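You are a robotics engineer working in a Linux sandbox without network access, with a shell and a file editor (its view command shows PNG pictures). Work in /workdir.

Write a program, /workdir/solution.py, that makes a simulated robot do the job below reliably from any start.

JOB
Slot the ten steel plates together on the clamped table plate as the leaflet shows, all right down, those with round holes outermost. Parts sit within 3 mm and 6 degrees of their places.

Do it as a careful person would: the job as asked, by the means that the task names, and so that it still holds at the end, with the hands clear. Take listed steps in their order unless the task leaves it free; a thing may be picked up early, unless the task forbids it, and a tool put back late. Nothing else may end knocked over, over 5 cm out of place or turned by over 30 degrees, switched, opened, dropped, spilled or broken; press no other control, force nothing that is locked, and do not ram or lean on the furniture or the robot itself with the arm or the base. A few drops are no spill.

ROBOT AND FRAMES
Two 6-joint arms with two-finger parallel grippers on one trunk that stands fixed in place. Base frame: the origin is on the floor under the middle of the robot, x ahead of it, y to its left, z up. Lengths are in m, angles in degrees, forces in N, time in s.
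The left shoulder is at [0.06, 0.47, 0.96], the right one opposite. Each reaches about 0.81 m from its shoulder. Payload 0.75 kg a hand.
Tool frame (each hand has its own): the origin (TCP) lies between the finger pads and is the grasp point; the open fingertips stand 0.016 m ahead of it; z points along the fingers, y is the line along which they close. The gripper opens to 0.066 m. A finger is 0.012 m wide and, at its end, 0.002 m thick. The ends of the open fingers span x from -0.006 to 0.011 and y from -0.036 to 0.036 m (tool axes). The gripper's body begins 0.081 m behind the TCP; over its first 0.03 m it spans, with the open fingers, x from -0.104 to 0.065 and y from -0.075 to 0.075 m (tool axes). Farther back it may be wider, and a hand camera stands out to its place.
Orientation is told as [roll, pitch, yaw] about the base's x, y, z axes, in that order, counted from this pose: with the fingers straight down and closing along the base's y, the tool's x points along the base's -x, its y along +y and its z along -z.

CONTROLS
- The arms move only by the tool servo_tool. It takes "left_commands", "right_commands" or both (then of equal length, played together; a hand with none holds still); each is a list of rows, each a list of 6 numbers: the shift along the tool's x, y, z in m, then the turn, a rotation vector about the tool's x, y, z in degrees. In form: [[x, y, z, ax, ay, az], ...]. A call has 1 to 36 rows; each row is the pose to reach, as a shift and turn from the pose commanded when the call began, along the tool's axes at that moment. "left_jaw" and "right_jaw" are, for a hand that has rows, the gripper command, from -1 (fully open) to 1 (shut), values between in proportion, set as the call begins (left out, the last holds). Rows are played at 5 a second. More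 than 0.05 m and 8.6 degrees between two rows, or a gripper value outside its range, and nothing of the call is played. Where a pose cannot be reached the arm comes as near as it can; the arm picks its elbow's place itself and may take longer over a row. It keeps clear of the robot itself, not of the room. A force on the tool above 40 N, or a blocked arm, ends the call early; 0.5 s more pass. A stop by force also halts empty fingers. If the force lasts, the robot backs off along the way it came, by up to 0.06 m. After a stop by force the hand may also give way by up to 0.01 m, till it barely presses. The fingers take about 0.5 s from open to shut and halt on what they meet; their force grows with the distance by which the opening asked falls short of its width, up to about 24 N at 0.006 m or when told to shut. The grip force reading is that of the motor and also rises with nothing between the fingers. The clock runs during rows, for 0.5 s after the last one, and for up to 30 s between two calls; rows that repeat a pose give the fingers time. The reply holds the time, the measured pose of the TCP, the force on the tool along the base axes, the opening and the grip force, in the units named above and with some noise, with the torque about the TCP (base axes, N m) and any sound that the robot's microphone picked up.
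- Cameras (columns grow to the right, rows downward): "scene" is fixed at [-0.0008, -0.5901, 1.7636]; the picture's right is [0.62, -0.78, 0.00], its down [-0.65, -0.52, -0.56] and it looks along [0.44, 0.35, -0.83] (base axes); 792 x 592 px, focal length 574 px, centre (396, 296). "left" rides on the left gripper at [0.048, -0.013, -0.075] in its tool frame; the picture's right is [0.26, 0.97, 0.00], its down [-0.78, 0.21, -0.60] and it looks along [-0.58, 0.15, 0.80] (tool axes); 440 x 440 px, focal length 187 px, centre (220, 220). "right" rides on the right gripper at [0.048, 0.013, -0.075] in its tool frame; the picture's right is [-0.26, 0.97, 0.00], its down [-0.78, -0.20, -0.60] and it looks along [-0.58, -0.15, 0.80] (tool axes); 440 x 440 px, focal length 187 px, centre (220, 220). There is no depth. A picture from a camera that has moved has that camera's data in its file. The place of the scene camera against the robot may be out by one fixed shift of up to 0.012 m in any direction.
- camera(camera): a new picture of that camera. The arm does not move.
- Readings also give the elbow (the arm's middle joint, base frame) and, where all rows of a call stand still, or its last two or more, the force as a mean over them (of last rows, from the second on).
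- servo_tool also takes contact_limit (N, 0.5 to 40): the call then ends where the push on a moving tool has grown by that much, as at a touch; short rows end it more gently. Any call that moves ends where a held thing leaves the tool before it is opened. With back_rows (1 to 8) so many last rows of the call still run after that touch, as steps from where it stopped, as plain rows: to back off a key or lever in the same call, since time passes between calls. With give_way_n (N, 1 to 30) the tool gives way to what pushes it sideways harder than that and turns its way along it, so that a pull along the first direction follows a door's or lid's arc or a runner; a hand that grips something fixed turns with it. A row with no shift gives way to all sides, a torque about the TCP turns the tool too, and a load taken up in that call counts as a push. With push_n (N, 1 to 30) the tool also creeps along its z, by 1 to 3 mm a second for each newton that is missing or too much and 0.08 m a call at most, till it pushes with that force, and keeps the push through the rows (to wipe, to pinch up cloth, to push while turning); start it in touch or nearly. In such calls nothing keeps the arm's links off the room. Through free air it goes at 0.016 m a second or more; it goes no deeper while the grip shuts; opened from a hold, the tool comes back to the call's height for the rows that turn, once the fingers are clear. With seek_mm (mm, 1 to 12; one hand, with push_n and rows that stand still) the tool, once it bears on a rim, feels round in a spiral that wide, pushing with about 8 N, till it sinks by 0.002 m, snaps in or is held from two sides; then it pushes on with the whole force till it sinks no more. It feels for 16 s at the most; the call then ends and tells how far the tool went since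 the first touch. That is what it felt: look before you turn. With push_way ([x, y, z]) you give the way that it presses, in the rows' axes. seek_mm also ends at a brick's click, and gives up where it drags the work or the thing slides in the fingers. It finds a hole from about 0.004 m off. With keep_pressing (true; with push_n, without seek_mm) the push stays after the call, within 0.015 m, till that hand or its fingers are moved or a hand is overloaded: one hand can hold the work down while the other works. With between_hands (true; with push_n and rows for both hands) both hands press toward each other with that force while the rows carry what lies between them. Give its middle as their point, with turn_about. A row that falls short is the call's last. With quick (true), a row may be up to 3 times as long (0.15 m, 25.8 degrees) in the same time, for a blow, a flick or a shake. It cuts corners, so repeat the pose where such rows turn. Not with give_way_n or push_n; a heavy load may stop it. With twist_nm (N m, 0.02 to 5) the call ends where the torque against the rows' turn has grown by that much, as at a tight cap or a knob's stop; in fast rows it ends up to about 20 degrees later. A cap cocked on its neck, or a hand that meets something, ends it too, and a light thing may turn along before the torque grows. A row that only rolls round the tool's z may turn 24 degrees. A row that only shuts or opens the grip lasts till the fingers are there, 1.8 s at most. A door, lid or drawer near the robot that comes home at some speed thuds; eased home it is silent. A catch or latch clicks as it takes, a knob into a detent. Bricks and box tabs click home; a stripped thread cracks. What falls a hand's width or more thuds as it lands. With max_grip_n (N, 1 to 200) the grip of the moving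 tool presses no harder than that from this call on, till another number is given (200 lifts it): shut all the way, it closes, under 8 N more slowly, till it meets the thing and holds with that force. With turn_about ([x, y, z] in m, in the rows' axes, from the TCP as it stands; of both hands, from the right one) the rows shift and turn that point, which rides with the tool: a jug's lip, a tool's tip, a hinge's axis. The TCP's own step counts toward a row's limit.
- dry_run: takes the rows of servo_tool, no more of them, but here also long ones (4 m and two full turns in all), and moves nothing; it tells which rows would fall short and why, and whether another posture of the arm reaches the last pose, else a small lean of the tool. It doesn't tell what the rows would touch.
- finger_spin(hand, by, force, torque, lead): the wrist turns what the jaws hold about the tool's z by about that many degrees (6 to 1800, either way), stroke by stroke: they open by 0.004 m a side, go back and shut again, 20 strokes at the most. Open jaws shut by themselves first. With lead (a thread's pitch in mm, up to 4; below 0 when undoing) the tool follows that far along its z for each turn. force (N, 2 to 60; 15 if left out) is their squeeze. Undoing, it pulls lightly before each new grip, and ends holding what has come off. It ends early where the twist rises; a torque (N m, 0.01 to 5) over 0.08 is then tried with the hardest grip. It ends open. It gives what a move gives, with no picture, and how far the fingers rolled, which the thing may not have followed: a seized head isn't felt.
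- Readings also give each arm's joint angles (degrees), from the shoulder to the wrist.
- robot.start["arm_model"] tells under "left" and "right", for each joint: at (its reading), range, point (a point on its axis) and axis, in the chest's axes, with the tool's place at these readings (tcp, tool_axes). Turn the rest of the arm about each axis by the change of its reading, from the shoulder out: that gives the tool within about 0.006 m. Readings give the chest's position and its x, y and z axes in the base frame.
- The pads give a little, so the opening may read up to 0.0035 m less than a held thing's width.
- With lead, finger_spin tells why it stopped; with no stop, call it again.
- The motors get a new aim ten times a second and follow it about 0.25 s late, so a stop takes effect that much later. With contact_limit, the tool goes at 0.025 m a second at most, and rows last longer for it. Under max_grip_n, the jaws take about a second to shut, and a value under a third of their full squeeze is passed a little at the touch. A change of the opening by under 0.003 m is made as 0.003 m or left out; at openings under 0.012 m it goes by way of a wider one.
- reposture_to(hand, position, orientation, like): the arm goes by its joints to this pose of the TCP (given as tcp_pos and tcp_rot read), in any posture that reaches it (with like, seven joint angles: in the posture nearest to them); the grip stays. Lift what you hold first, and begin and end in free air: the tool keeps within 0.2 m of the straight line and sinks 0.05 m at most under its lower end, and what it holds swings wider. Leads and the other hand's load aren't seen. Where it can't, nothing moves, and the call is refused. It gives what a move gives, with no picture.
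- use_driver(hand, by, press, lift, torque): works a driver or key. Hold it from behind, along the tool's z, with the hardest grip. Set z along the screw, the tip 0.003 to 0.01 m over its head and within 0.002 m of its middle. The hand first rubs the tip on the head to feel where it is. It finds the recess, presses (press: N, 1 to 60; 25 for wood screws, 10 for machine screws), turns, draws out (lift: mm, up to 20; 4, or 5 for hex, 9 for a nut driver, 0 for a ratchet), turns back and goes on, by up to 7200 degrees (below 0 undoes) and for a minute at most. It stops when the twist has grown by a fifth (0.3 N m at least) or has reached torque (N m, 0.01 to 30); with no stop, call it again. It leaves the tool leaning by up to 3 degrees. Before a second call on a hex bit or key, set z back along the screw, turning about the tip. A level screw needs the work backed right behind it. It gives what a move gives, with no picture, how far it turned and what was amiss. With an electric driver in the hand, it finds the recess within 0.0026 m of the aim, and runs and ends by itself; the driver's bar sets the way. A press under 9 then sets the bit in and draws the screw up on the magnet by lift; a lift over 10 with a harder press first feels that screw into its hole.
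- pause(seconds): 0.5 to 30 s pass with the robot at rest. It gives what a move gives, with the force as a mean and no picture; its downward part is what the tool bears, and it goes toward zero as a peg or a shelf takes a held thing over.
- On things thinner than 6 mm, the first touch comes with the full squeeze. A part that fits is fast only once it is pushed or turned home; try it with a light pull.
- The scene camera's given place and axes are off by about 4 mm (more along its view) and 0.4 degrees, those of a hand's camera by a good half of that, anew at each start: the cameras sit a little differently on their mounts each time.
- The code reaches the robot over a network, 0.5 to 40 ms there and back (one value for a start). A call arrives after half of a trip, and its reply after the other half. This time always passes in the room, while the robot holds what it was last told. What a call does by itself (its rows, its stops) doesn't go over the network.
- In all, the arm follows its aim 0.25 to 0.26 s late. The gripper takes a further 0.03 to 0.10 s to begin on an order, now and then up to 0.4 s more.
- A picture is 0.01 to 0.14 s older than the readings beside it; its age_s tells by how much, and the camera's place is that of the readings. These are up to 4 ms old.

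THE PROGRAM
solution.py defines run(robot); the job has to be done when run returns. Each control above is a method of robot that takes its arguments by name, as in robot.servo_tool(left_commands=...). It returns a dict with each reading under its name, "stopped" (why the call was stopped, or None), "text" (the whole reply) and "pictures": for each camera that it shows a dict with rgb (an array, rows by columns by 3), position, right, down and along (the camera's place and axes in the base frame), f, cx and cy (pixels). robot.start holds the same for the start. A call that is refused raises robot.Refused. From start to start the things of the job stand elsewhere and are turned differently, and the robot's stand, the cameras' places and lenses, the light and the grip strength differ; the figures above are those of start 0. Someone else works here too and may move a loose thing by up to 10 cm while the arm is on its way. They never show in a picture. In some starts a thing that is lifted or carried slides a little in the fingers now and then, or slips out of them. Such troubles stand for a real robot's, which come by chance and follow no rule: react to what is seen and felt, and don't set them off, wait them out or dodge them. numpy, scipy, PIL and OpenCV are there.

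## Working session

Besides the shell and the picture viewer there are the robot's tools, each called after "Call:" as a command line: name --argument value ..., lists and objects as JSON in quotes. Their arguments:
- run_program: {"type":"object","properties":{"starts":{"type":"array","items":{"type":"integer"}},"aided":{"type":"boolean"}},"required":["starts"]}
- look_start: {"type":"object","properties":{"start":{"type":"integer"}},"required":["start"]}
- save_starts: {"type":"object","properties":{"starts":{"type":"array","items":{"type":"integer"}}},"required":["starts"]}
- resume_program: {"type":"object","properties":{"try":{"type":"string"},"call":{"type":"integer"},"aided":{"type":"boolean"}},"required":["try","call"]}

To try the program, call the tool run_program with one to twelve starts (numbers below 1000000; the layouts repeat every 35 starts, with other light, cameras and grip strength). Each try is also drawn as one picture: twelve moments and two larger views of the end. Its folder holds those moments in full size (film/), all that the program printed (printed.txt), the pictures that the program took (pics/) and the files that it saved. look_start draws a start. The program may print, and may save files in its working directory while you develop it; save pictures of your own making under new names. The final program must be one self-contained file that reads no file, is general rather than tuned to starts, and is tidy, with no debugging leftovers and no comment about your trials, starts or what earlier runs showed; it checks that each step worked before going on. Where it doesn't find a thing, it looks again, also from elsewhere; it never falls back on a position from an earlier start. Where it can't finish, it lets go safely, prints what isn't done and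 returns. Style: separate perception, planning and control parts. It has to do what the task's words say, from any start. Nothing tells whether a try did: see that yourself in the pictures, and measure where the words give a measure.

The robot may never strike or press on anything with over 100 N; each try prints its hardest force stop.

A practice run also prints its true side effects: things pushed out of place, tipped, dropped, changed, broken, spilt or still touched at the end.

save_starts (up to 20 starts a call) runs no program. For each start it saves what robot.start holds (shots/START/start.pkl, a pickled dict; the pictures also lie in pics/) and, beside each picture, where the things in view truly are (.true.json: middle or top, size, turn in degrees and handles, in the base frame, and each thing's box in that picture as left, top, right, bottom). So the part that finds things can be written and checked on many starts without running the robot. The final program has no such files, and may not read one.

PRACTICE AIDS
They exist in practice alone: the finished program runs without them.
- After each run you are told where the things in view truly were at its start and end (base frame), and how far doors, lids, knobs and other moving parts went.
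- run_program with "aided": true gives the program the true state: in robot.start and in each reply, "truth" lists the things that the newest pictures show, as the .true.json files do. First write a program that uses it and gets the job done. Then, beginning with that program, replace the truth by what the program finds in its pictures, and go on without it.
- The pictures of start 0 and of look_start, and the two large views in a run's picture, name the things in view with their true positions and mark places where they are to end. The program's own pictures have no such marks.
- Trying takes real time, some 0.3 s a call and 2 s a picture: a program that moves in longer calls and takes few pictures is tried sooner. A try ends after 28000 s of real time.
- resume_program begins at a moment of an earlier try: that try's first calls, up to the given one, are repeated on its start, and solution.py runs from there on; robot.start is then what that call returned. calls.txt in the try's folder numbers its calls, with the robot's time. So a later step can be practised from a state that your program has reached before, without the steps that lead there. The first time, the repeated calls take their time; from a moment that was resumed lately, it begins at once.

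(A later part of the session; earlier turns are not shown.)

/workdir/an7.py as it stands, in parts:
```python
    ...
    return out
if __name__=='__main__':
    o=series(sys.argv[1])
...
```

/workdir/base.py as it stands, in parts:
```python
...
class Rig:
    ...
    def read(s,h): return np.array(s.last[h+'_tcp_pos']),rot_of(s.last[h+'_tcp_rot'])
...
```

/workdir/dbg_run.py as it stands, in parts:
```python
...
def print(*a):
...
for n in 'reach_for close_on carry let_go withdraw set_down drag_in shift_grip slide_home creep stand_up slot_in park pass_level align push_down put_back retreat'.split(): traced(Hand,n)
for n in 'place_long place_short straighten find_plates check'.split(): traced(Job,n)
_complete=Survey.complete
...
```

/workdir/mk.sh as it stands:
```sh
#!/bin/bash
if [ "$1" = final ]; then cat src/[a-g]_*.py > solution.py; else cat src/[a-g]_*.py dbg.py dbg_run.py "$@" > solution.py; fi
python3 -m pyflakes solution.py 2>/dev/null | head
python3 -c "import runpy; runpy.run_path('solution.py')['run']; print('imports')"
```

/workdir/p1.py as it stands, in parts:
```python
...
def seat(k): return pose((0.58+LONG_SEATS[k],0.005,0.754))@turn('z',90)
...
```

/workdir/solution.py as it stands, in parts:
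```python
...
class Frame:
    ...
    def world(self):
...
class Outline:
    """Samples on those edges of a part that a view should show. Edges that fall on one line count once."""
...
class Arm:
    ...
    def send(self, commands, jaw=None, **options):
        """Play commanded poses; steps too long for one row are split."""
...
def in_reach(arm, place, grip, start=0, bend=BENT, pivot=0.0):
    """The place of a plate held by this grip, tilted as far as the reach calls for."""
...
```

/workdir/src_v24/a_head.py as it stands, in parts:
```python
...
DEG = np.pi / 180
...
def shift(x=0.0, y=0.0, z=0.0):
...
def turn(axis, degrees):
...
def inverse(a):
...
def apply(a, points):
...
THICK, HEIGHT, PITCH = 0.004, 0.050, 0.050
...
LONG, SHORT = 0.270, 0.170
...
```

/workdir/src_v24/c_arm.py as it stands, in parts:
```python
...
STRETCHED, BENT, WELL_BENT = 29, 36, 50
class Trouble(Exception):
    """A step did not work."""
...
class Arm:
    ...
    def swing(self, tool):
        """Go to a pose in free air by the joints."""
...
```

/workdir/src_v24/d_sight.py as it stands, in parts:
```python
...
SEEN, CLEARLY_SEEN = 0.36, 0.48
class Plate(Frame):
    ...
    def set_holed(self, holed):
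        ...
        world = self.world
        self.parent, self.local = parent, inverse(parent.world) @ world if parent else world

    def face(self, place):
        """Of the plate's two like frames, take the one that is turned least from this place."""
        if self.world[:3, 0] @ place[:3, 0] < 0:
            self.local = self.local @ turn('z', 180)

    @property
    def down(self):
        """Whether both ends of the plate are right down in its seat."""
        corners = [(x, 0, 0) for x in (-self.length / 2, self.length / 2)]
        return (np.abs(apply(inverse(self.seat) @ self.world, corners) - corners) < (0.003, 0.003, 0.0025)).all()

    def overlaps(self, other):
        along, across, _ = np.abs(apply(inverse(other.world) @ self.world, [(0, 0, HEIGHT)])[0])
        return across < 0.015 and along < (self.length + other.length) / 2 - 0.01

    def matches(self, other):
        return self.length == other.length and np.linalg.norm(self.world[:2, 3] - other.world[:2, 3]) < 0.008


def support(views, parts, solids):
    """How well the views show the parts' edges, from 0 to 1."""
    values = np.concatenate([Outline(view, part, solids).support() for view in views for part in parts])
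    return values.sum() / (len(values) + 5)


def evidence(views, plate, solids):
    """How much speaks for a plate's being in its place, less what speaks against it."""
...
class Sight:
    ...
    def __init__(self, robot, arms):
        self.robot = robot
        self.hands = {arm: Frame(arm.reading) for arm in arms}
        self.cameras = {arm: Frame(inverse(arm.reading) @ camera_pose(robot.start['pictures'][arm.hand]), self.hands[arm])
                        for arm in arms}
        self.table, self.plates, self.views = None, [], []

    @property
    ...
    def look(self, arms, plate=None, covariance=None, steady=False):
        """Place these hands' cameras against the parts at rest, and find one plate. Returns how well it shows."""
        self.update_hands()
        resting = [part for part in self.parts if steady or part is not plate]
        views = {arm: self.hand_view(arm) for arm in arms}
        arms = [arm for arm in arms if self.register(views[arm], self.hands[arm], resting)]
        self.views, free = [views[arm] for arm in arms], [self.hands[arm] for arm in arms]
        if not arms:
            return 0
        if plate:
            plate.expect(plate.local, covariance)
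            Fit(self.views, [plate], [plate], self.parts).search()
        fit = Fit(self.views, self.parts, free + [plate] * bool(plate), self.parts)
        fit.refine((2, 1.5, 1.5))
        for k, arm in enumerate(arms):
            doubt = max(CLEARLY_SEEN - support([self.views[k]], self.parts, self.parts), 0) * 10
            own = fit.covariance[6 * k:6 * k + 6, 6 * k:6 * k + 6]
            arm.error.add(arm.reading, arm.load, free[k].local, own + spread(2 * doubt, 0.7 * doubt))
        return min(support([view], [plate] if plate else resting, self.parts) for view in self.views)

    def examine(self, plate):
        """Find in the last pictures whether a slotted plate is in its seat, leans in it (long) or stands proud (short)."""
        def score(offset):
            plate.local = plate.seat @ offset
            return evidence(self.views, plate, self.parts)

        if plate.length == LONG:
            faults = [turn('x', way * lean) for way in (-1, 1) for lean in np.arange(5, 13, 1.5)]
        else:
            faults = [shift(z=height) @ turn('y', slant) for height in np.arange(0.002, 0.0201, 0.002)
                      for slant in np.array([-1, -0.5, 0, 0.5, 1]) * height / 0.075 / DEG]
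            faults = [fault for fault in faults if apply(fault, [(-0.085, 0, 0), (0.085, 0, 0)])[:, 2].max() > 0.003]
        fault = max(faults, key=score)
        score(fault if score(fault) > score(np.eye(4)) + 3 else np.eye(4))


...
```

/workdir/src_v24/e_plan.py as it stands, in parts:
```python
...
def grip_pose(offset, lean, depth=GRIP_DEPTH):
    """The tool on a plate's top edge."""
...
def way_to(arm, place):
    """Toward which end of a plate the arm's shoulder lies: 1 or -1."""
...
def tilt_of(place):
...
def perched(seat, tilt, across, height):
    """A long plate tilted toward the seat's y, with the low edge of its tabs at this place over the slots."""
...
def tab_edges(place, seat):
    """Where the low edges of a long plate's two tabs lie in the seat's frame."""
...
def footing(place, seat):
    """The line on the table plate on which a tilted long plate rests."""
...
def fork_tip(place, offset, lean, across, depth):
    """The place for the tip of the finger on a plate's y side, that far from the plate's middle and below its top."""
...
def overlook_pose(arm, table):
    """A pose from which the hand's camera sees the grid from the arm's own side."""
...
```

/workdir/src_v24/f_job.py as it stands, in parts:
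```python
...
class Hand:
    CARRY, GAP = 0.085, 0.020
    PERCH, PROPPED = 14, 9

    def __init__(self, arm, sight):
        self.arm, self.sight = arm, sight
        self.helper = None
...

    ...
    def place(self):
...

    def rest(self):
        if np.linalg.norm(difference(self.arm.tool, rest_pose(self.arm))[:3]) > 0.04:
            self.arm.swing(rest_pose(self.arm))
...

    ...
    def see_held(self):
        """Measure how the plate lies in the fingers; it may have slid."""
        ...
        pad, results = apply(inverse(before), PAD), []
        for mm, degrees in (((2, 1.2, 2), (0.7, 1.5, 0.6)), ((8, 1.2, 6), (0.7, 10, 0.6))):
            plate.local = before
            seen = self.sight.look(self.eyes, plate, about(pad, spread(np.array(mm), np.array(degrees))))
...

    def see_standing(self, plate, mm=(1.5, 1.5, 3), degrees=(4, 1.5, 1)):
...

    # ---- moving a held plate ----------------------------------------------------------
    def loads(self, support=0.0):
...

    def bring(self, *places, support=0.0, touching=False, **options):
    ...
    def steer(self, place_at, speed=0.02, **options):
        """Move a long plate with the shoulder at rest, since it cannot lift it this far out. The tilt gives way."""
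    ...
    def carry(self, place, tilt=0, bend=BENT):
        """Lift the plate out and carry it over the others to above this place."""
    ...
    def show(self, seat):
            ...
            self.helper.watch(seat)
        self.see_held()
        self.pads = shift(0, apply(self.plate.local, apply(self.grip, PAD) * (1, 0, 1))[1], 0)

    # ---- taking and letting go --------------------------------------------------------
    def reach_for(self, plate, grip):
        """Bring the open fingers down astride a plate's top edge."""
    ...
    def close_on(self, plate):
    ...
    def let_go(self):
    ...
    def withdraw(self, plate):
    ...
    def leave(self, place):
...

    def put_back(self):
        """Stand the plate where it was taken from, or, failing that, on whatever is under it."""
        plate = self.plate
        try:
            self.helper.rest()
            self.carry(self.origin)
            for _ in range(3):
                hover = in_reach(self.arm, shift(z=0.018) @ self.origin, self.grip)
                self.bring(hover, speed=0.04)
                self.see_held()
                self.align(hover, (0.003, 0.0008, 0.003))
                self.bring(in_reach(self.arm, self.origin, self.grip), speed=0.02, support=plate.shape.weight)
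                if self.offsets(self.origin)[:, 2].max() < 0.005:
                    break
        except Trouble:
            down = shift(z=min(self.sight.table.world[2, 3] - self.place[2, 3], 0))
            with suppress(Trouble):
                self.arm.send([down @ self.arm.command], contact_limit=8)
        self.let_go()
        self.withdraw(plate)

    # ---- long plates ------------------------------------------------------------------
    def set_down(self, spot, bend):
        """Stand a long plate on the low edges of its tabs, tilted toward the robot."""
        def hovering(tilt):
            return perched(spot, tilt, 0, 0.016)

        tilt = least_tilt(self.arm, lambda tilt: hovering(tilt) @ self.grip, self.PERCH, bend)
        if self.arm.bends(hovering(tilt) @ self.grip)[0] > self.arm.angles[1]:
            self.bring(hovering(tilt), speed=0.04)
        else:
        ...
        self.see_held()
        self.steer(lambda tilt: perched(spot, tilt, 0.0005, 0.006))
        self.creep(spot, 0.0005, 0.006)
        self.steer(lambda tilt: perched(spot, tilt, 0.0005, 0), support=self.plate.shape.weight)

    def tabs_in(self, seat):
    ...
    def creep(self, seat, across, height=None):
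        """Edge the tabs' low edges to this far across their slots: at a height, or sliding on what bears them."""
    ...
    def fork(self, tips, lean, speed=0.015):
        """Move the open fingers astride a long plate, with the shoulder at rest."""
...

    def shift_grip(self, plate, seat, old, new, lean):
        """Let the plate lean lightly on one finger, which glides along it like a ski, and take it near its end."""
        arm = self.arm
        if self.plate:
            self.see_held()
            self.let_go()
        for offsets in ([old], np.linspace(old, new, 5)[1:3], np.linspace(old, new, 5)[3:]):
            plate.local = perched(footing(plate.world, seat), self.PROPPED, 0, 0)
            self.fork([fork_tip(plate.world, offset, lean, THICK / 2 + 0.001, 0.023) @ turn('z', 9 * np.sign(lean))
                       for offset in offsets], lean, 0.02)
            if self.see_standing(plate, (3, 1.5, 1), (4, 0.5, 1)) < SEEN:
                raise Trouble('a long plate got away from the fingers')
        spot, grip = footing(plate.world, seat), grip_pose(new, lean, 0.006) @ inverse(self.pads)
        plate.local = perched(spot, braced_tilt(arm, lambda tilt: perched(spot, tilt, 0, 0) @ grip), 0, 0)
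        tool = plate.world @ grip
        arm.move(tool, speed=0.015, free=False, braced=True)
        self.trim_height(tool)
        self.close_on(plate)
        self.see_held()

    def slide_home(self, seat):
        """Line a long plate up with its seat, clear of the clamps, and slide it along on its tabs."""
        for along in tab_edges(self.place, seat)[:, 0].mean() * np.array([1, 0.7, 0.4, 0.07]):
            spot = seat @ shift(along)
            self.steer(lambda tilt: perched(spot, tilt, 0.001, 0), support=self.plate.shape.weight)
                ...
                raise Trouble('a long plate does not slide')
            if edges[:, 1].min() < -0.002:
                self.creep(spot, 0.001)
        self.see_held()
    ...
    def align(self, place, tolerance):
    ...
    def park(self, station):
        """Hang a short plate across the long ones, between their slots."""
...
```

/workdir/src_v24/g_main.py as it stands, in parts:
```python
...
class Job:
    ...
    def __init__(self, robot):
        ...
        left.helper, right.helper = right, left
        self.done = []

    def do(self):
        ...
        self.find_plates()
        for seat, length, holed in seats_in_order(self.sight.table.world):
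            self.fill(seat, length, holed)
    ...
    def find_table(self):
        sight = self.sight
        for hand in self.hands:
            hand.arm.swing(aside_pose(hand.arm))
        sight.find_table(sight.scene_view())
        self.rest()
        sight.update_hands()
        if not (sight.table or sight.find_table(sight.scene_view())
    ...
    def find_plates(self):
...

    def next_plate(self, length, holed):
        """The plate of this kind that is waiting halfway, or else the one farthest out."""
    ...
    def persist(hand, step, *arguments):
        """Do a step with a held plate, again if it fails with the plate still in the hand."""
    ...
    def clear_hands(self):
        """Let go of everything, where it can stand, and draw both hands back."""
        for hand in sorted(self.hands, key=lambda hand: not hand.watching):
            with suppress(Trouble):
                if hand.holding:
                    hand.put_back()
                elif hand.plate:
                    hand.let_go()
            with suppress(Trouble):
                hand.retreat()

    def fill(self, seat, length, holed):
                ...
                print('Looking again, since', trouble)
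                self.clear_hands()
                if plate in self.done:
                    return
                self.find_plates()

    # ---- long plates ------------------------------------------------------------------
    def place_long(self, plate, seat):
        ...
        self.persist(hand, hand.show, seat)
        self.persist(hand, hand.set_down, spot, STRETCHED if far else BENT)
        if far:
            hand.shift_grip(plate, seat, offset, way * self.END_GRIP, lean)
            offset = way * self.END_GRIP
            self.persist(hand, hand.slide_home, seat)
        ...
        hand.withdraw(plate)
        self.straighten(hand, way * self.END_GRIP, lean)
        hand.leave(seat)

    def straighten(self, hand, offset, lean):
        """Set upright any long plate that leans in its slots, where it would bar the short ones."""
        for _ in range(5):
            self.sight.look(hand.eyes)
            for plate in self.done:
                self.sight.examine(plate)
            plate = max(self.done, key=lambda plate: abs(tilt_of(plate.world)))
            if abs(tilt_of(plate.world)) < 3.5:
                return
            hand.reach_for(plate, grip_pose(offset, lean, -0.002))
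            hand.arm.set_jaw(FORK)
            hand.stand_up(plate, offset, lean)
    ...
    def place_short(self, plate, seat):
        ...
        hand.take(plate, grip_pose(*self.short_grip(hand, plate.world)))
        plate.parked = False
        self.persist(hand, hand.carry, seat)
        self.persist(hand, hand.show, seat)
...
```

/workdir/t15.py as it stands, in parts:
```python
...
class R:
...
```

View /workdir/v/a.png

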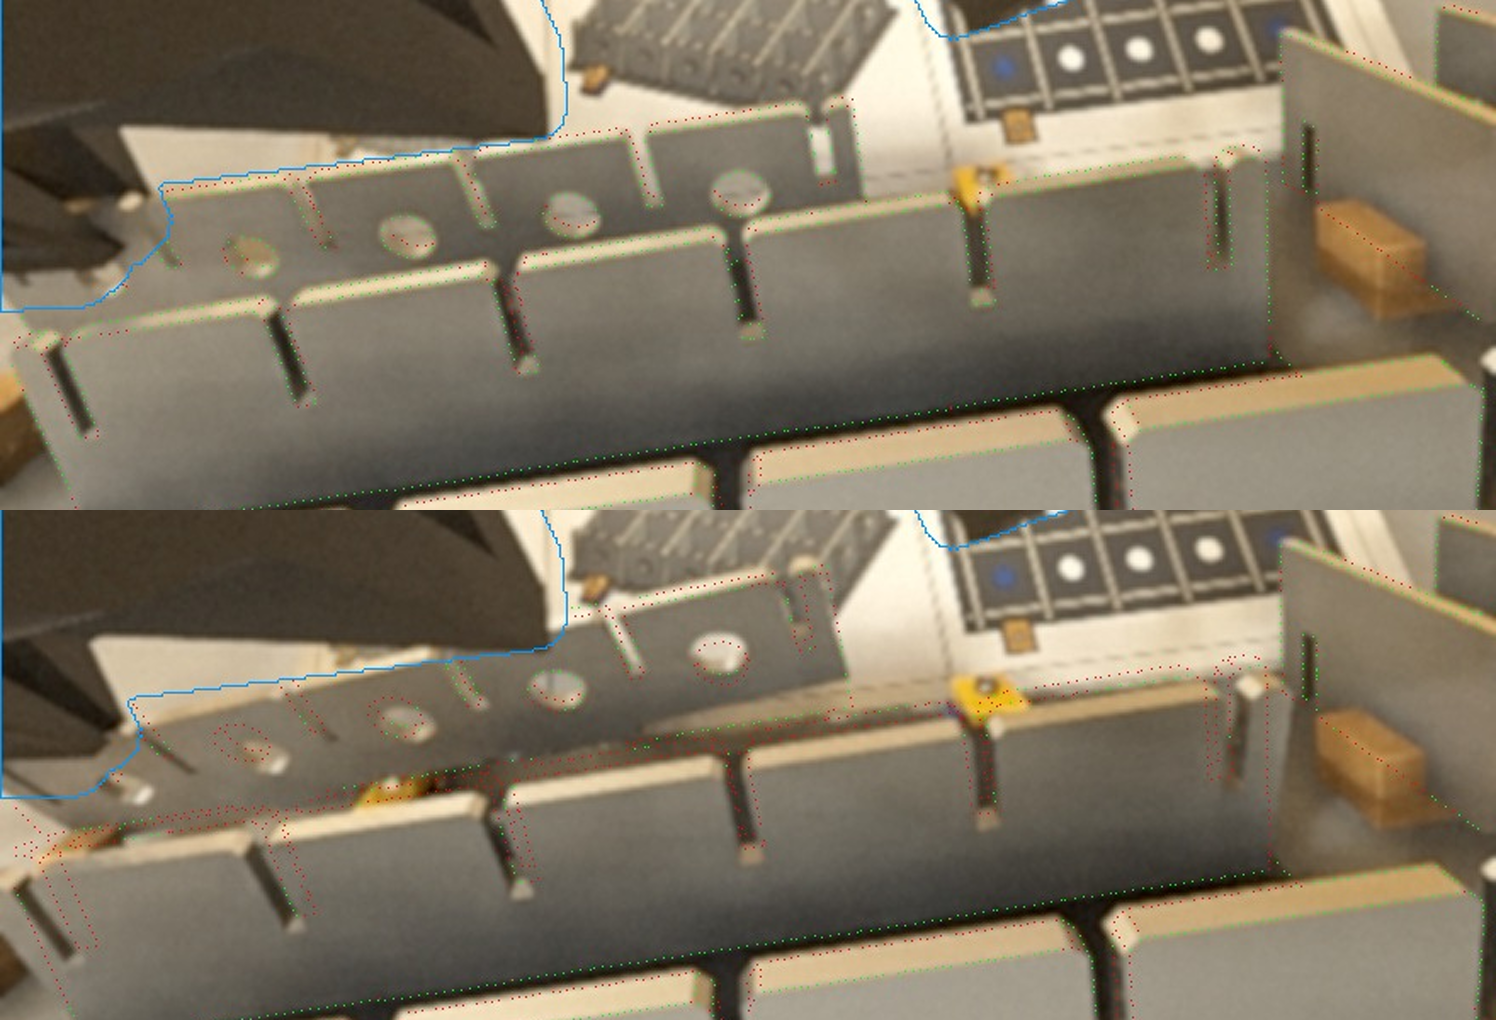

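```bash
cd /workdir && for d in runs/02[1-4]_*; do echo $d; awk '/> shift_grip/{f=1} /> slide_home|PRINT/{f=0} f&&/plate moved/' $d/log.txt | sed -e 's/.*off//' | cut -c1-140; done
```

```text
runs/021_start0
runs/021_start1
runs/021_start14
runs/021_start16
runs/021_start19
runs/021_start25
runs/021_start26
runs/021_start28
runs/021_start31
runs/021_start67
runs/021_start68
runs/021_start8
runs/022_start10
 [ 71.2   0.    2.9 -16.6  -0.6  -0.3] tabs [[0.4, -4.0], [0.1, -2.8]]
 [70.8 -0.5  4.9 -7.5 -0.3 -0.8] tabs [[1.4, -1.6], [0.1, -1.0]]
 [ 72.1  -0.6   5.  -10.7  -0.   -1.5] tabs [[1.6, -1.4], [-1.0, -1.1]]
 [73.2 -1.2  4.7 -8.2  0.2 -2.2] tabs [[1.9, -1.4], [-2.0, -1.5]]
 [ 73.3 -10.3   4.7 -16.3  -0.   -2.3] tabs [[-8.1, -2.0], [-12.0, -1.3]]
 [ 70.9  -1.    5.6 -16.1  -0.3   0.1] tabs [[-0.8, -1.0], [-0.6, -0.5]]
 [71.4 -1.8  3.8 -7.4 -0.5  0.1] tabs [[-0.7, -2.8], [-0.4, -2.0]]
 [71.8 -2.2  5.2 -4.4 -0.3  0.1] tabs [[-0.7, -1.2], [-0.5, -0.7]]
 [ 73.8  -1.8   5.5 -14.   -0.   -1.8] tabs [[0.2, -1.0], [-2.9, -0.6]]
 [74.1 -5.2  5.  -4.7 -0.1 -2.6] tabs [[-1.5, -1.3], [-6.0, -1.0]]
runs/022_start11
 [ 69.9  -0.8   5.9 -21.3  -0.3   0.1] tabs [[-1.3, -0.6], [-1.1, -0.2]]
 [ 70.1  -0.8   5.3 -10.5   0.   -1. ] tabs [[1.0, -1.0], [-0.8, -0.9]]
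 [ 73.8  -2.7   6.  -16.4   0.1  -1.1] tabs [[-1.5, -0.4], [-3.4, -0.3]]
 [75.5 -3.3  6.  -8.8 -0.  -1.6] tabs [[-0.9, -0.4], [-3.6, -0.1]]
 [ 75.7  -8.    6.  -14.4  -0.1  -1.7] tabs [[-6.0, -0.6], [-9.0, -0.0]]
runs/022_start19
runs/022_start25
 [ 69.3   0.8   6.2 -20.1  -0.2  -0.4] tabs [[1.0, -0.4], [0.3, 0.1]]
 [ 69.4  -3.7   6.7 -12.   -0.1  -0. ] tabs [[-3.0, 0.3], [-3.0, 0.5]]
 [69.5 -4.1  5.8 -7.7 -0.1  0.3] tabs [[-3.1, -0.5], [-2.7, -0.4]]
 [69.9 -4.3  5.8 -4.5 -0.2  0.1] tabs [[-2.9, -0.6], [-2.7, -0.1]]
 [ 69.7  -4.1   6.1 -12.8  -0.2  -0.4] tabs [[-3.1, -0.4], [-3.8, -0.0]]
runs/022_start4
 [ 70.8  -2.7   1.6 -13.6   0.6  -0.3] tabs [[-1.9, -4.3], [-2.5, -5.2]]
 [ 70.9  -3.3   4.7 -12.7  -0.2  -0.5] tabs [[-2.2, -1.8], [-3.1, -1.4]]
 [ 75.   -2.8   4.4 -12.8   0.   -1.6] tabs [[-0.8, -2.0], [-3.6, -1.7]]
 [ 77.3  -2.9   5.2 -10.6   0.2  -2.5] tabs [[0.1, -1.0], [-4.2, -1.0]]
 [78.3 -4.7  1.2 -8.   0.1 -3.3] tabs [[-0.6, -5.2], [-6.4, -4.9]]
runs/022_start9
 [ 69.9   0.    6.  -19.6  -0.3   0.1] tabs [[-0.2, -0.5], [0.0, -0.1]]
 [69.8 -0.3  7.3 -9.   0.1  0.5] tabs [[0.3, 1.1], [1.1, 0.9]]
 [ 71.1  -0.5   6.1 -12.9  -0.2  -0.3] tabs [[0.3, -0.4], [-0.1, -0.0]]
 [ 73.8  -1.3   5.8 -13.3   0.1  -1.9] tabs [[1.0, -0.6], [-2.4, -0.4]]
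 [ 73.9  -4.3   6.1 -11.7  -0.2  -2.2] tabs [[-1.7, -0.6], [-5.4, 0.2]]
runs/023_start10
runs/023_start11
runs/023_start13
runs/023_start19
runs/023_start4
runs/023_start9
runs/024_start10
 [ 69.8  -0.3   6.  -15.7  -0.3   0.1] tabs [[-0.1, -0.5], [0.1, -0.0]] ERR [ 0.4 -0.3  0.2] yaw 0.1 tilt 15.7/15
 [69.8 -0.9  5.8 -8.8 -0.3  0.3] tabs [[-0.1, -0.6], [0.4, -0.2]] ERR [ 0.5 -0.3 -0.4] yaw 0.3 tilt 8.9/9
 [70.6 -3.3  5.4 -2.5 -0.1  0.5] tabs [[-2.0, -0.7], [-1.2, -0.6]] ERR [ 1.4 -0.4 -0.6] yaw 0.5 tilt 2.5/0
 [70.4 -1.6  5.6 -0.3 -0.1  0.4] tabs [[0.1, -0.5], [0.7, -0.3]] ERR [ 0.4 -0.6 -0.4] yaw 0.4 tilt 0.4/0
 [70.4 -1.2  5.8 -7.8 -0.2  0. ] tabs [[-0.1, -0.6], [0.0, -0.2]] ERR [ 0.2 -0.7 -0.4] yaw 0.1 tilt 7.8/8
runs/024_start11
 [ 67.8   0.8   6.3 -15.7  -0.4  -0. ] tabs [[1.1, -0.3], [1.1, 0.3]] ERR [ 0.2 -0.4  0.5] yaw 0.0 tilt 15.7/15
 [ 67.8   0.4   6.2 -13.   -0.2  -0.1] tabs [[1.1, -0.3], [1.0, 0.1]] ERR [-0.4 -0.3 -0.3] yaw -0.0 tilt 13.0/12
 [69.7 -0.2  6.  -9.3 -0.2 -0.6] tabs [[1.3, -0.5], [0.2, 0.0]] ERR [-0.3 -0.3 -0.3] yaw 0.4 tilt 9.3/9
 [70.4 -0.4  5.9 -7.7  0.  -1.4] tabs [[1.9, -0.4], [-0.5, -0.3]] ERR [ 0.5  0.4 -0.3] yaw -0.4 tilt 7.7/7
 [71.3 -0.8  6.5 -9.  -0.5 -1.7] tabs [[1.6, -0.3], [-1.2, 0.8]] ERR [0.4 0.1 0.2] yaw 0.4 tilt 9.0/8
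runs/024_start13
 [ 69.9  -0.5   6.  -17.2  -0.3  -0.1] tabs [[-0.3, -0.5], [-0.4, -0.1]] ERR [-0.  -0.2  0.1] yaw -0.0 tilt 17.2/17
 [69.8 -3.2  5.7 -8.8 -0.   0.2] tabs [[-2.3, -0.5], [-2.0, -0.5]] ERR [ 0.9 -0.3 -0.5] yaw 0.2 tilt 8.8/6
 [69.9 -5.2  5.7 -4.6 -0.2  0.2] tabs [[-3.9, -0.5], [-3.5, -0.3]] ERR [ 2.5 -0.2 -0.3] yaw 0.3 tilt 4.6/0
 [69.9 -1.9  5.5 -0.6 -0.   0.3] tabs [[-0.2, -0.5], [0.3, -0.4]] ERR [ 0.7 -0.1 -0.5] yaw 0.3 tilt 0.6/0
 [70.  -1.7  5.8 -9.5 -0.2 -0.1] tabs [[-0.7, -0.6], [-0.8, -0.3]] ERR [ 0.1 -0.1 -0.5] yaw -0.1 tilt 9.5/9
runs/024_start19
 [ 69.2   0.4   5.9 -16.1  -0.1   0.2] tabs [[0.5, -0.5], [0.8, -0.3]] ERR [ 0.5 -0.9  0.1] yaw 0.2 tilt 16.1/16
 [69.5 -0.3  6.  -8.7 -0.2  0.3] tabs [[0.4, -0.4], [1.0, -0.2]] ERR [-0.  -0.6 -0.3] yaw 0.3 tilt 8.7/8
 [ 70.7  -0.3   5.9 -10.   -0.1  -0. ] tabs [[0.7, -0.5], [0.7, -0.2]] ERR [ 0.5 -0.3 -0.4] yaw 0.0 tilt 10.0/10
 [ 73.3  -0.9   5.9 -15.2   0.2  -2.4] tabs [[1.5, -0.6], [-2.7, -0.3]] ERR [ 0.2 -0.5  0.1] yaw -0.4 tilt 15.2/15
 [ 73.5  -1.    5.8 -10.8   0.   -2.3] tabs [[1.8, -0.6], [-2.2, -0.3]] ERR [ 0.9 -0.4 -0.6] yaw -0.3 tilt 10.8/10
runs/024_start4
 [ 71.9  -0.9   6.6 -18.3  -0.6   0.3] tabs [[-1.2, -0.2], [-0.5, 0.8]] ERR [-0.1 -0.4  0.5] yaw 0.4 tilt 18.3/18
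 [ 71.4  -1.9   5.9 -10.4  -0.1   0.4] tabs [[-1.4, -0.4], [-0.6, -0.2]] ERR [-0.1 -0.6 -0.4] yaw -0.6 tilt 10.4/10
 [74.9 -3.3  5.9 -8.9  0.1 -1.2] tabs [[-1.2, -0.3], [-3.3, -0.4]] ERR [-0.1 -1.  -0.4] yaw -0.2 tilt 8.9/8
 [77.1 -4.1  5.7 -9.9  0.2 -2.5] tabs [[-0.9, -0.6], [-5.4, -0.5]] ERR [ 0.3 -0.8 -0.6] yaw -0.5 tilt 9.9/9
 [ 80.1  -9.8  13.4 -13.1   2.   -1.9] tabs [[-7.4, 8.6], [-11.1, 5.6]] ERR [-3.2 -0.   3.8] yaw 0.9 tilt 13.3/22
 [ 79.8 -10.   12.8 -13.4   3.2  -2.1] tabs [[-7.4, 9.0], [-11.6, 3.9]] ERR [-3.   0.1  3.1] yaw 0.6 tilt 13.8/22
 [ 71.    0.2   5.8 -18.1  -0.3   0.5] tabs [[-0.2, -0.7], [0.7, -0.3]] ERR [-0.  -0.2 -0.3] yaw -0.5 tilt 18.1/17
 [ 71.   -0.6   5.7 -11.5  -0.1   0.8] tabs [[-0.5, -0.6], [0.8, -0.5]] ERR [ 0.2 -0.1 -0.7] yaw -0.2 tilt 11.5/10
 [71.4 -5.6  5.8 -5.8 -0.1  0.9] tabs [[-5.0, -0.4], [-3.5, -0.4]] ERR [ 3.4 -0.7 -0.3] yaw -0.1 tilt 5.8/0
 [70.  -6.6  8.  -1.   0.1  0.9] tabs [[-5.5, 2.1], [-4.0, 1.9]] ERR [ 2.3 -1.9  2. ] yaw -0.1 tilt 1.0/8
 [ 71.3  -5.1   5.5 -10.9  -0.1   0. ] tabs [[-4.4, -0.9], [-4.2, -0.7]] ERR [ 1.  -0.8 -0.9] yaw 0.1 tilt 10.9/11
runs/024_start9
 [ 70.3  -0.3   6.5 -14.3  -0.7   0.4] tabs [[-0.3, -0.4], [0.6, 0.8]] ERR [-0.1 -0.  -0.2] yaw 0.5 tilt 14.3/14
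 [70.3 -0.7  5.9 -8.7 -0.2  0.5] tabs [[-0.1, -0.5], [0.8, -0.2]] ERR [ 0.4  0.2 -0.3] yaw 0.5 tilt 8.7/8
 [72.2 -1.   5.9 -8.  -0.1 -0.3] tabs [[0.5, -0.4], [-0.1, -0.2]] ERR [-0.1  0.2 -0.3] yaw -0.3 tilt 8.1/8
 [ 73.2  -0.8   5.8 -10.6   0.1  -1.5] tabs [[1.4, -0.5], [-1.3, -0.5]] ERR [-0.2  0.3 -0.6] yaw 0.5 tilt 10.6/10
 [73.4 -1.   5.8 -8.5 -0.  -1.6] tabs [[1.5, -0.6], [-1.2, -0.4]] ERR [-0.3  0.5 -0.5] yaw 0.5 tilt 8.5/8
```

```bash
cd /workdir && python3 - <<'E'
import re
def sub(path, old, new):
    s=open(path).read(); assert s.count(old)==1,(path,old[:50],s.count(old)); open(path,'w').write(s.replace(old,new))
sub('src/d_sight.py','''        return (np.abs(apply(inverse(self.seat) @ self.world, corners) - corners) < (0.003, 0.003, 0.0025)).all()
''','''        offsets = apply(inverse(self.seat) @ self.world, corners) - corners
        return np.abs(offsets[:, :2]).max() < 0.0035 and offsets[:, 2].max() < 0.0025
''')
sub('src/d_sight.py','''    @property
    def parts(self):
        return [self.table] + self.plates
''','''    @property
    def parts(self):
        return [self.table] + self.plates

    @property
    def unbraced(self):
        """The long plates that can lean in their slots, since no short one holds them yet."""
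        return self.slotted if all(plate.length == LONG for plate in self.slotted) else []
''')
sub('src/d_sight.py','''        self.table, self.plates, self.views = None, [], []
''','''        self.table, self.plates, self.slotted, self.views = None, [], [], []
''')
sub('src/d_sight.py','''        if not arms:
            return 0
        if plate:
''','''        if not arms:
            return 0
        for other in self.unbraced:
            if other is not plate and support(self.views, [other], self.parts) < SEEN:
                self.examine(other)
        if plate:
''')
sub('src/d_sight.py','''        """Find in the last pictures whether a slotted plate is in its seat, leans in it (long) or stands proud (short)."""
        def score(offset):
            plate.local = plate.seat @ offset
            return evidence(self.views, plate, self.parts)

        if plate.length == LONG:
            faults = [turn('x', way * lean) for way in (-1, 1) for lean in np.arange(5, 13, 1.5)]
        else:
            faults = [shift(z=height) @ turn('y', slant) for height in np.arange(0.002, 0.0201, 0.002)
                      for slant in np.array([-1, -0.5, 0, 0.5, 1]) * height / 0.075 / DEG]
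            faults = [fault for fault in faults if apply(fault, [(-0.085, 0, 0), (0.085, 0, 0)])[:, 2].max() > 0.003]
        fault = max(faults, key=score)
        score(fault if score(fault) > score(np.eye(4)) + 3 else np.eye(4))
''','''        """Find in the last pictures whether a slotted plate sits well, leans (long) or stands proud (short)."""
        def score(state):
            plate.local = plate.seat @ state
            return evidence(self.views, plate, self.parts)

        if plate.length == LONG:
            faults = [turn('x', way * lean) for way in (-1, 1) for lean in np.arange(6.5, 13, 1.5)]
        else:
            faults = [shift(z=height) @ turn('y', slant) for height in np.arange(0.002, 0.0201, 0.002)
                      for slant in np.array([-1, -0.5, 0, 0.5, 1]) * height / 0.075 / DEG]
            faults = [fault for fault in faults if apply(fault, [(-0.085, 0, 0), (0.085, 0, 0)])[:, 2].max() > 0.003]
        states, top = [np.eye(4)] + faults, (0, 0, HEIGHT)
        so_far = min(states, key=lambda state: np.linalg.norm(apply(plate.seat @ state, top) - apply(plate.world, top)))
        best = max(states, key=score)
        score(best if score(best) > score(so_far) + 3 else so_far)

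    def finds_in(self, plate, seat):
        """Whether the last pictures show a plate in this seat."""
        plate.local = plate.seat = seat
        self.examine(plate)
        return support(self.views, [plate], self.parts) > CLEARLY_SEEN - 0.06
''')
# hand
sub('src/f_job.py','''    PERCH, PROPPED = 14, 9
''','''    PERCH, PROPPED = 14, 7
''')
sub('src/f_job.py','''    def rest(self):
        if np.linalg.norm''','''    def overlook(self):
        self.arm.swing(overlook_pose(self.arm, self.sight.table.world))
        self.watching = True

    def rest(self):
        if np.linalg.norm''')
sub('src/f_job.py','''        for mm, degrees in (((2, 1.2, 2), (0.7, 1.5, 0.6)), ((8, 1.2, 6), (0.7, 10, 0.6))):
''','''        for mm, degrees in (((2, 1.2, 2), (0.7, 1.5, 0.6)), ((8, 1.2, 6), (0.7, 10, 0.6)), ((5, 2, 5), (6, 5, 2))):
''')
sub('src/f_job.py','''    def set_down(self, spot, bend):
''','''    def set_down(self, spot, across, bend):
''')
sub('src/f_job.py','''        self.steer(lambda tilt: perched(spot, tilt, 0.0005, 0.006))
        self.creep(spot, 0.0005, 0.006)
        self.steer(lambda tilt: perched(spot, tilt, 0.0005, 0), support=self.plate.shape.weight)
''','''        self.steer(lambda tilt: perched(spot, tilt, across, 0.006))
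        self.creep(spot, across, 0.006)
        self.steer(lambda tilt: perched(spot, tilt, across, 0), support=self.plate.shape.weight)
''')
s=open('src/f_job.py').read()
a=s.index('    def shift_grip('); b=s.index('    def slide_home(')
s=s[:a]+'''    def shift_grip(self, plate, seat, old, new, lean):
        """Let the plate lean on one finger, which glides along it like a ski, and take it near its end.

        It must lean only lightly, or its foot slips. So the jaws shut off centre, and that moves the foot outward.
        """
        def glide(offsets, depth, edging):
            plate.local = perched(footing(plate.world, seat), self.PROPPED, 0, 0)
            self.fork([fork_tip(plate.world, offset, lean, THICK / 2 + 0.001, depth) @ turn('z', edging * np.sign(lean))
                       for offset in offsets], lean, 0.02)

        self.let_go()
        for offsets in ([old], np.linspace(old, new, 5)[1:3], np.linspace(old, new, 5)[3:]):
            glide(offsets, 0.023, 9)
            if self.see_standing(plate, (3, 1.5, 1), (6, 0.5, 1)) < SEEN:
                raise Trouble('a long plate got away from the fingers')
        glide([new], 0.021, 0)
        self.close_on(plate)

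'''+s[b:]
open('src/f_job.py','w').write(s)
sub('src/f_job.py','''        for along in tab_edges(self.place, seat)[:, 0].mean() * np.array([1, 0.7, 0.4, 0.07]):
''','''        self.see_held()
        for along in tab_edges(self.place, seat)[:, 0].mean() * np.array([1, 0.7, 0.4, 0.07]):
''')
sub('src/f_job.py','''            if edges[:, 1].min() < -0.002:
                self.creep(spot, 0.001)''','''            if edges[:, 1].min() < -0.002:
                self.creep(spot, 0.001)''')
# job
sub('src/g_main.py','''        self.done = []
''','''        self.done = self.sight.slotted
''')
sub('src/g_main.py','''                self.clear_hands()
                if plate in self.done:
                    return
                self.find_plates()
''','''                self.take_stock(plate, seat)
                if plate in self.done:
                    return
                self.find_plates()

    def take_stock(self, plate, seat):
        """After a failed step, see whether the plate has got into its seat, and set right what leans."""
        self.clear_hands()
        self.overlook()
        if plate not in self.done:
            if not plate.parked and self.sight.views and self.sight.finds_in(plate, seat):
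                self.done.append(plate)
            elif not plate.parked:
                self.sight.plates.remove(plate)
        with suppress(Trouble):
            self.straighten(self.hands[0])
        self.clear_hands()
''')
sub('src/g_main.py','''        self.persist(hand, hand.set_down, spot, STRETCHED if far else BENT)
        if far:
            hand.shift_grip(plate, seat, offset, way * self.END_GRIP, lean)
''','''        self.persist(hand, hand.set_down, spot, *((0.006, STRETCHED) if far else (0.0005, BENT)))
        if far:
            hand.see_held()
            hand.shift_grip(plate, seat, offset, way * self.END_GRIP, lean)
''')
sub('src/g_main.py','''        self.straighten(hand, way * self.END_GRIP, lean)
        hand.leave(seat)

    def straighten(self, hand, offset, lean):
        """Set upright any long plate that leans in its slots, where it would bar the short ones."""
        for _ in range(5):
            self.sight.look(hand.eyes)
            for plate in self.done:
                self.sight.examine(plate)
            plate = max(self.done, key=lambda plate: abs(tilt_of(plate.world)))
            if abs(tilt_of(plate.world)) < 3.5:
                return
            hand.reach_for(plate, grip_pose(offset, lean, -0.002))
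''','''        self.straighten(hand)
        hand.leave(seat)

    def straighten(self, hand):
        """Set upright any long plate that leans in its slots, where it would bar the short ones."""
        for _ in range(5):
            self.sight.look(hand.eyes)
            for plate in self.sight.unbraced:
                self.sight.examine(plate)
            leaning = [plate for plate in self.sight.unbraced if abs(tilt_of(plate.world)) > 3.5]
            if not leaning:
                return
            plate = leaning[0]
            offset, lean = way_to(hand.arm, plate.seat) * np.array([self.END_GRIP, self.LONG_LEANS[0]])
            hand.reach_for(plate, grip_pose(offset, lean, -0.002))
''')
sub('src/g_main.py','''            for hand in self.hands:
                hand.arm.swing(overlook_pose(hand.arm, sight.table.world))
            sight.look([hand.arm for hand in self.hands])
            self.rest()
''','''            self.overlook()
            self.rest()
''')
sub('src/g_main.py','''    def next_plate(self''','''    def overlook(self):
        for hand in self.hands:
            hand.overlook()
        self.sight.look([hand.arm for hand in self.hands])

    def next_plate(self''')
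E
grep -n "leaning" src/*.py | head -20; cat t15.py
```

```text
src/e_plan.py:35:def leaning(lean):
src/e_plan.py:36:    """The tool leaning in a plate's plane, its camera on the upper side."""
src/e_plan.py:42:    return shift(offset, 0, HEIGHT - depth) @ leaning(lean)
src/e_plan.py:127:    return tip @ turn('x', -tilt) @ shift(0, -FORK / 2) @ leaning(lean) @ shift(z=-0.016)
src/g_main.py:164:            leaning = [plate for plate in self.sight.unbraced if abs(tilt_of(plate.world)) > 3.5]
src/g_main.py:165:            if not leaning:
src/g_main.py:167:            plate = leaning[0]
# replay a recorded run through the current program, for as long as the kinds of call agree (smoke test)
import sys,pickle,cv2,os,runpy,numpy as np
d=os.path.abspath(sys.argv[1]); limit=int(sys.argv[2])
class R:
    class Refused(Exception): pass
    def __init__(s): s.start,s.calls=pickle.load(open(d+'/replay.pkl','rb')); s.k=0
    def __getattr__(s,name):
        def f(**kw):
            if s.k>=limit: raise SystemExit('limit')
            while name=='camera' and s.calls[s.k][0]!='camera': s.k+=1
            n,_,r=s.calls[s.k]
            if n=='camera' and name!='camera': return s.last
            s.k+=1; r=dict(r)
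            if n=='camera': r['pictures']={k:dict(p,rgb=cv2.imdecode(p['rgb'],1)) for k,p in r['pictures'].items()}
            else: s.last=r
            return r
        return f
os.makedirs('/tmp/sm',exist_ok=True); os.chdir('/tmp/sm'); runpy.run_path('/workdir/solution.py')['run'](R())
```

```bash
cd /workdir && python3 - <<'E'
def sub(path, old, new):
    s=open(path).read(); assert s.count(old)==1,(path,old[:50],s.count(old)); open(path,'w').write(s.replace(old,new))
sub('src/d_sight.py','''    values = np.concatenate([Outline(view, part, solids).support() for view in views for part in parts])
''','''    values = np.concatenate([[]] + [Outline(view, part, solids).support() for view in views for part in parts])
''')
sub('src/g_main.py','''        if plate not in self.done:
            if not plate.parked and self.sight.views and self.sight.finds_in(plate, seat):
                self.done.append(plate)
            elif not plate.parked:
                self.sight.plates.remove(plate)
''','''        plate.parked = plate.parked and self.hands[0].see_parked(plate)
        if plate not in self.done and not plate.parked:
            if self.sight.finds_in(plate, seat):
                self.done.append(plate)
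            else:
                self.sight.plates.remove(plate)
''')
sub('src/g_main.py','''        for hand in sorted(self.hands, key=lambda hand: not hand.watching):
            with suppress(Trouble):
                if hand.holding:
                    hand.put_back()
                elif hand.plate:
                    hand.let_go()
            with suppress(Trouble):
''','''        for hand in self.hands:
            with suppress(Trouble):
                if hand.holding:
                    hand.put_back()
                elif hand.plate:
                    hand.let_go()
        for hand in sorted(self.hands, key=lambda hand: not hand.watching):
            with suppress(Trouble):
''')
sub('src/g_main.py','''        plate.parked = False
        self.persist(hand, hand.carry, seat)''','''        self.persist(hand, hand.carry, seat)''')
sub('src/g_main.py','''        plate.seat = seat
        self.done.append(plate)
        self.settle''','''        plate.seat, plate.parked = seat, False
        self.done.append(plate)
        self.settle''')
sub('src/g_main.py','''            leaning = [plate for plate in self.sight.unbraced if abs(tilt_of(plate.world)) > 3.5]
            if not leaning:
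                return
            plate = leaning[0]
''','''            plate = next((plate for plate in self.sight.unbraced if abs(tilt_of(plate.world)) > 3.5), None)
            if not plate:
                return
''')
sub('src/f_job.py','''        self.withdraw(plate)
        self.see_standing(plate, (1, 3, 2), (0.5, 1, 1.5))
''','''        self.withdraw(plate)
        self.see_parked(plate)
''')
sub('src/f_job.py','''    # ---- moving a held plate''','''    def see_parked(self, plate):
        return self.see_standing(plate, (1, 3, 2), (0.5, 1, 1.5)) > SEEN

    # ---- moving a held plate''')
s=open('src/f_job.py').read()
a=s.index('    def put_back('); b=s.index('    # ---- long plates')
s=s[:a]+'''    def put_back(self):
        """Stand the plate where it was taken from, or, failing that, on whatever is under it."""
        plate = self.plate
        try:
            self.helper.rest()
            self.carry(self.origin)
            if plate.parked:
                self.show(self.origin)
                return self.park(self.origin)
            self.lower_into_rack()
        except Trouble:
            if self.plate:
                down = shift(z=min(self.sight.table.world[2, 3] - self.place[2, 3], 0))
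                with suppress(Trouble):
                    self.arm.send([down @ self.arm.command], contact_limit=8)
        if self.plate:
            self.let_go()
            self.withdraw(plate)

    def lower_into_rack(self):
        for _ in range(3):
            hover = in_reach(self.arm, shift(z=0.018) @ self.origin, self.grip)
            self.bring(hover, speed=0.04)
            self.see_held()
            self.align(hover, (0.003, 0.0008, 0.003))
            self.bring(in_reach(self.arm, self.origin, self.grip), speed=0.02, support=self.plate.shape.weight)
            if self.offsets(self.origin)[:, 2].max() < 0.005:
                return

'''+s[b:]
open('src/f_job.py','w').write(s)
sub('dbg_run.py',"'place_long place_short straighten find_plates check'","'place_long place_short straighten find_plates check take_stock'")
E
./mk.sh; cat > t16.py <<'E'
# support of phantom plates in empty seats, and of true ones, during a replay
import sys,pickle,cv2,os,runpy,numpy as np
src=open('/workdir/t15.py').read().replace("runpy.run_path('/workdir/solution.py')['run'](R())","")
exec(src)
G={'__name__':'x'}; exec(open('/workdir/solution.py').read(),G)
S=G['Sight']; _l=S.look
def look(s,arms,plate=None,*a,**k):
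    r=_l(s,arms,plate,*a,**k)
    if len(s.views)==2 and (plate is None or G['COUNT'][0]%4==0):
        out=[]
        for seat,length,holed in G['seats_in_order'](s.table.world):
            full=[p for p in s.slotted if np.allclose(p.seat,seat)]
            if full: out.append('[%.2f]'%G['support'](s.views,full,s.parts)); continue
            p=G['Plate'](seat,length); p.set_holed(holed); s.plates.append(p); s.finds_in(p,seat); out.append(' %.2f '%G['support'](s.views,[p],s.parts)); s.plates.remove(p)
        print(G['COUNT'][0]-1,plate is None,' '.join(out),flush=True)
    return r
S.look=look
G['run'](R())
E
(OMP_NUM_THREADS=1 timeout 550 python3 t16.py runs/024_start9 600 > o1.txt 2>&1; cat o1.txt)
```

```text
imports
11 False  0.46   0.15   0.09   0.04   0.06   0.09   0.10   0.05   0.25   0.18 
14 True [0.68]  0.15   0.12   0.04   0.05   0.14   0.11   0.04   0.07   0.18 
19 False [0.65]  0.20   0.11   0.09   0.15   0.07   0.05   0.03   0.10   0.12 
22 True [0.63] [0.67]  0.15   0.15   0.06   0.09   0.08   0.03   0.17   0.14 
27 False [0.64] [0.55]  0.19   0.00   0.09   0.08   0.07   0.11   0.17   0.13 
31 False [0.65] [0.55]  0.20   0.06   0.08   0.15   0.10   0.12   0.16   0.08 
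35 True [0.64] [0.54] [0.41]  0.15   0.12   0.10   0.10   0.18   0.19   0.13 
39 False [0.45] [0.57] [0.58]  0.19   0.27   0.11   0.17   0.07   0.24   0.06 
42 True [0.58] [0.62] [0.59] [0.67]  0.17   0.15   0.15   0.07   0.19   0.23 
47 False [0.56] [0.49] [0.66] [0.56]  0.28   0.17   0.08   0.09   0.18   0.34 
55 False [0.60] [0.57] [0.68] [0.61] [0.54]  0.07   0.18   0.12   0.11   0.14 
59 False [0.63] [0.56] [0.63] [0.54] [0.55]  0.28   0.14   0.06   0.11   0.24 
63 False [0.64] [0.62] [0.62] [0.61] [0.63]  0.57   0.11   0.06   0.21   0.11 
67 False [0.63] [0.61] [0.65] [0.63] [0.52] [0.66]  0.17   0.23   0.08   0.10 
75 False [0.61] [0.62] [0.64] [0.41] [0.58] [0.60]  0.27   0.11   0.06   0.08 
79 False [0.57] [0.58] [0.61] [0.42] [0.58] [0.54]  0.40   0.10   0.06   0.12 
83 False [0.61] [0.56] [0.65] [0.47] [0.57] [0.48]  0.54   0.09   0.06   0.07 
KeyError('left')
```

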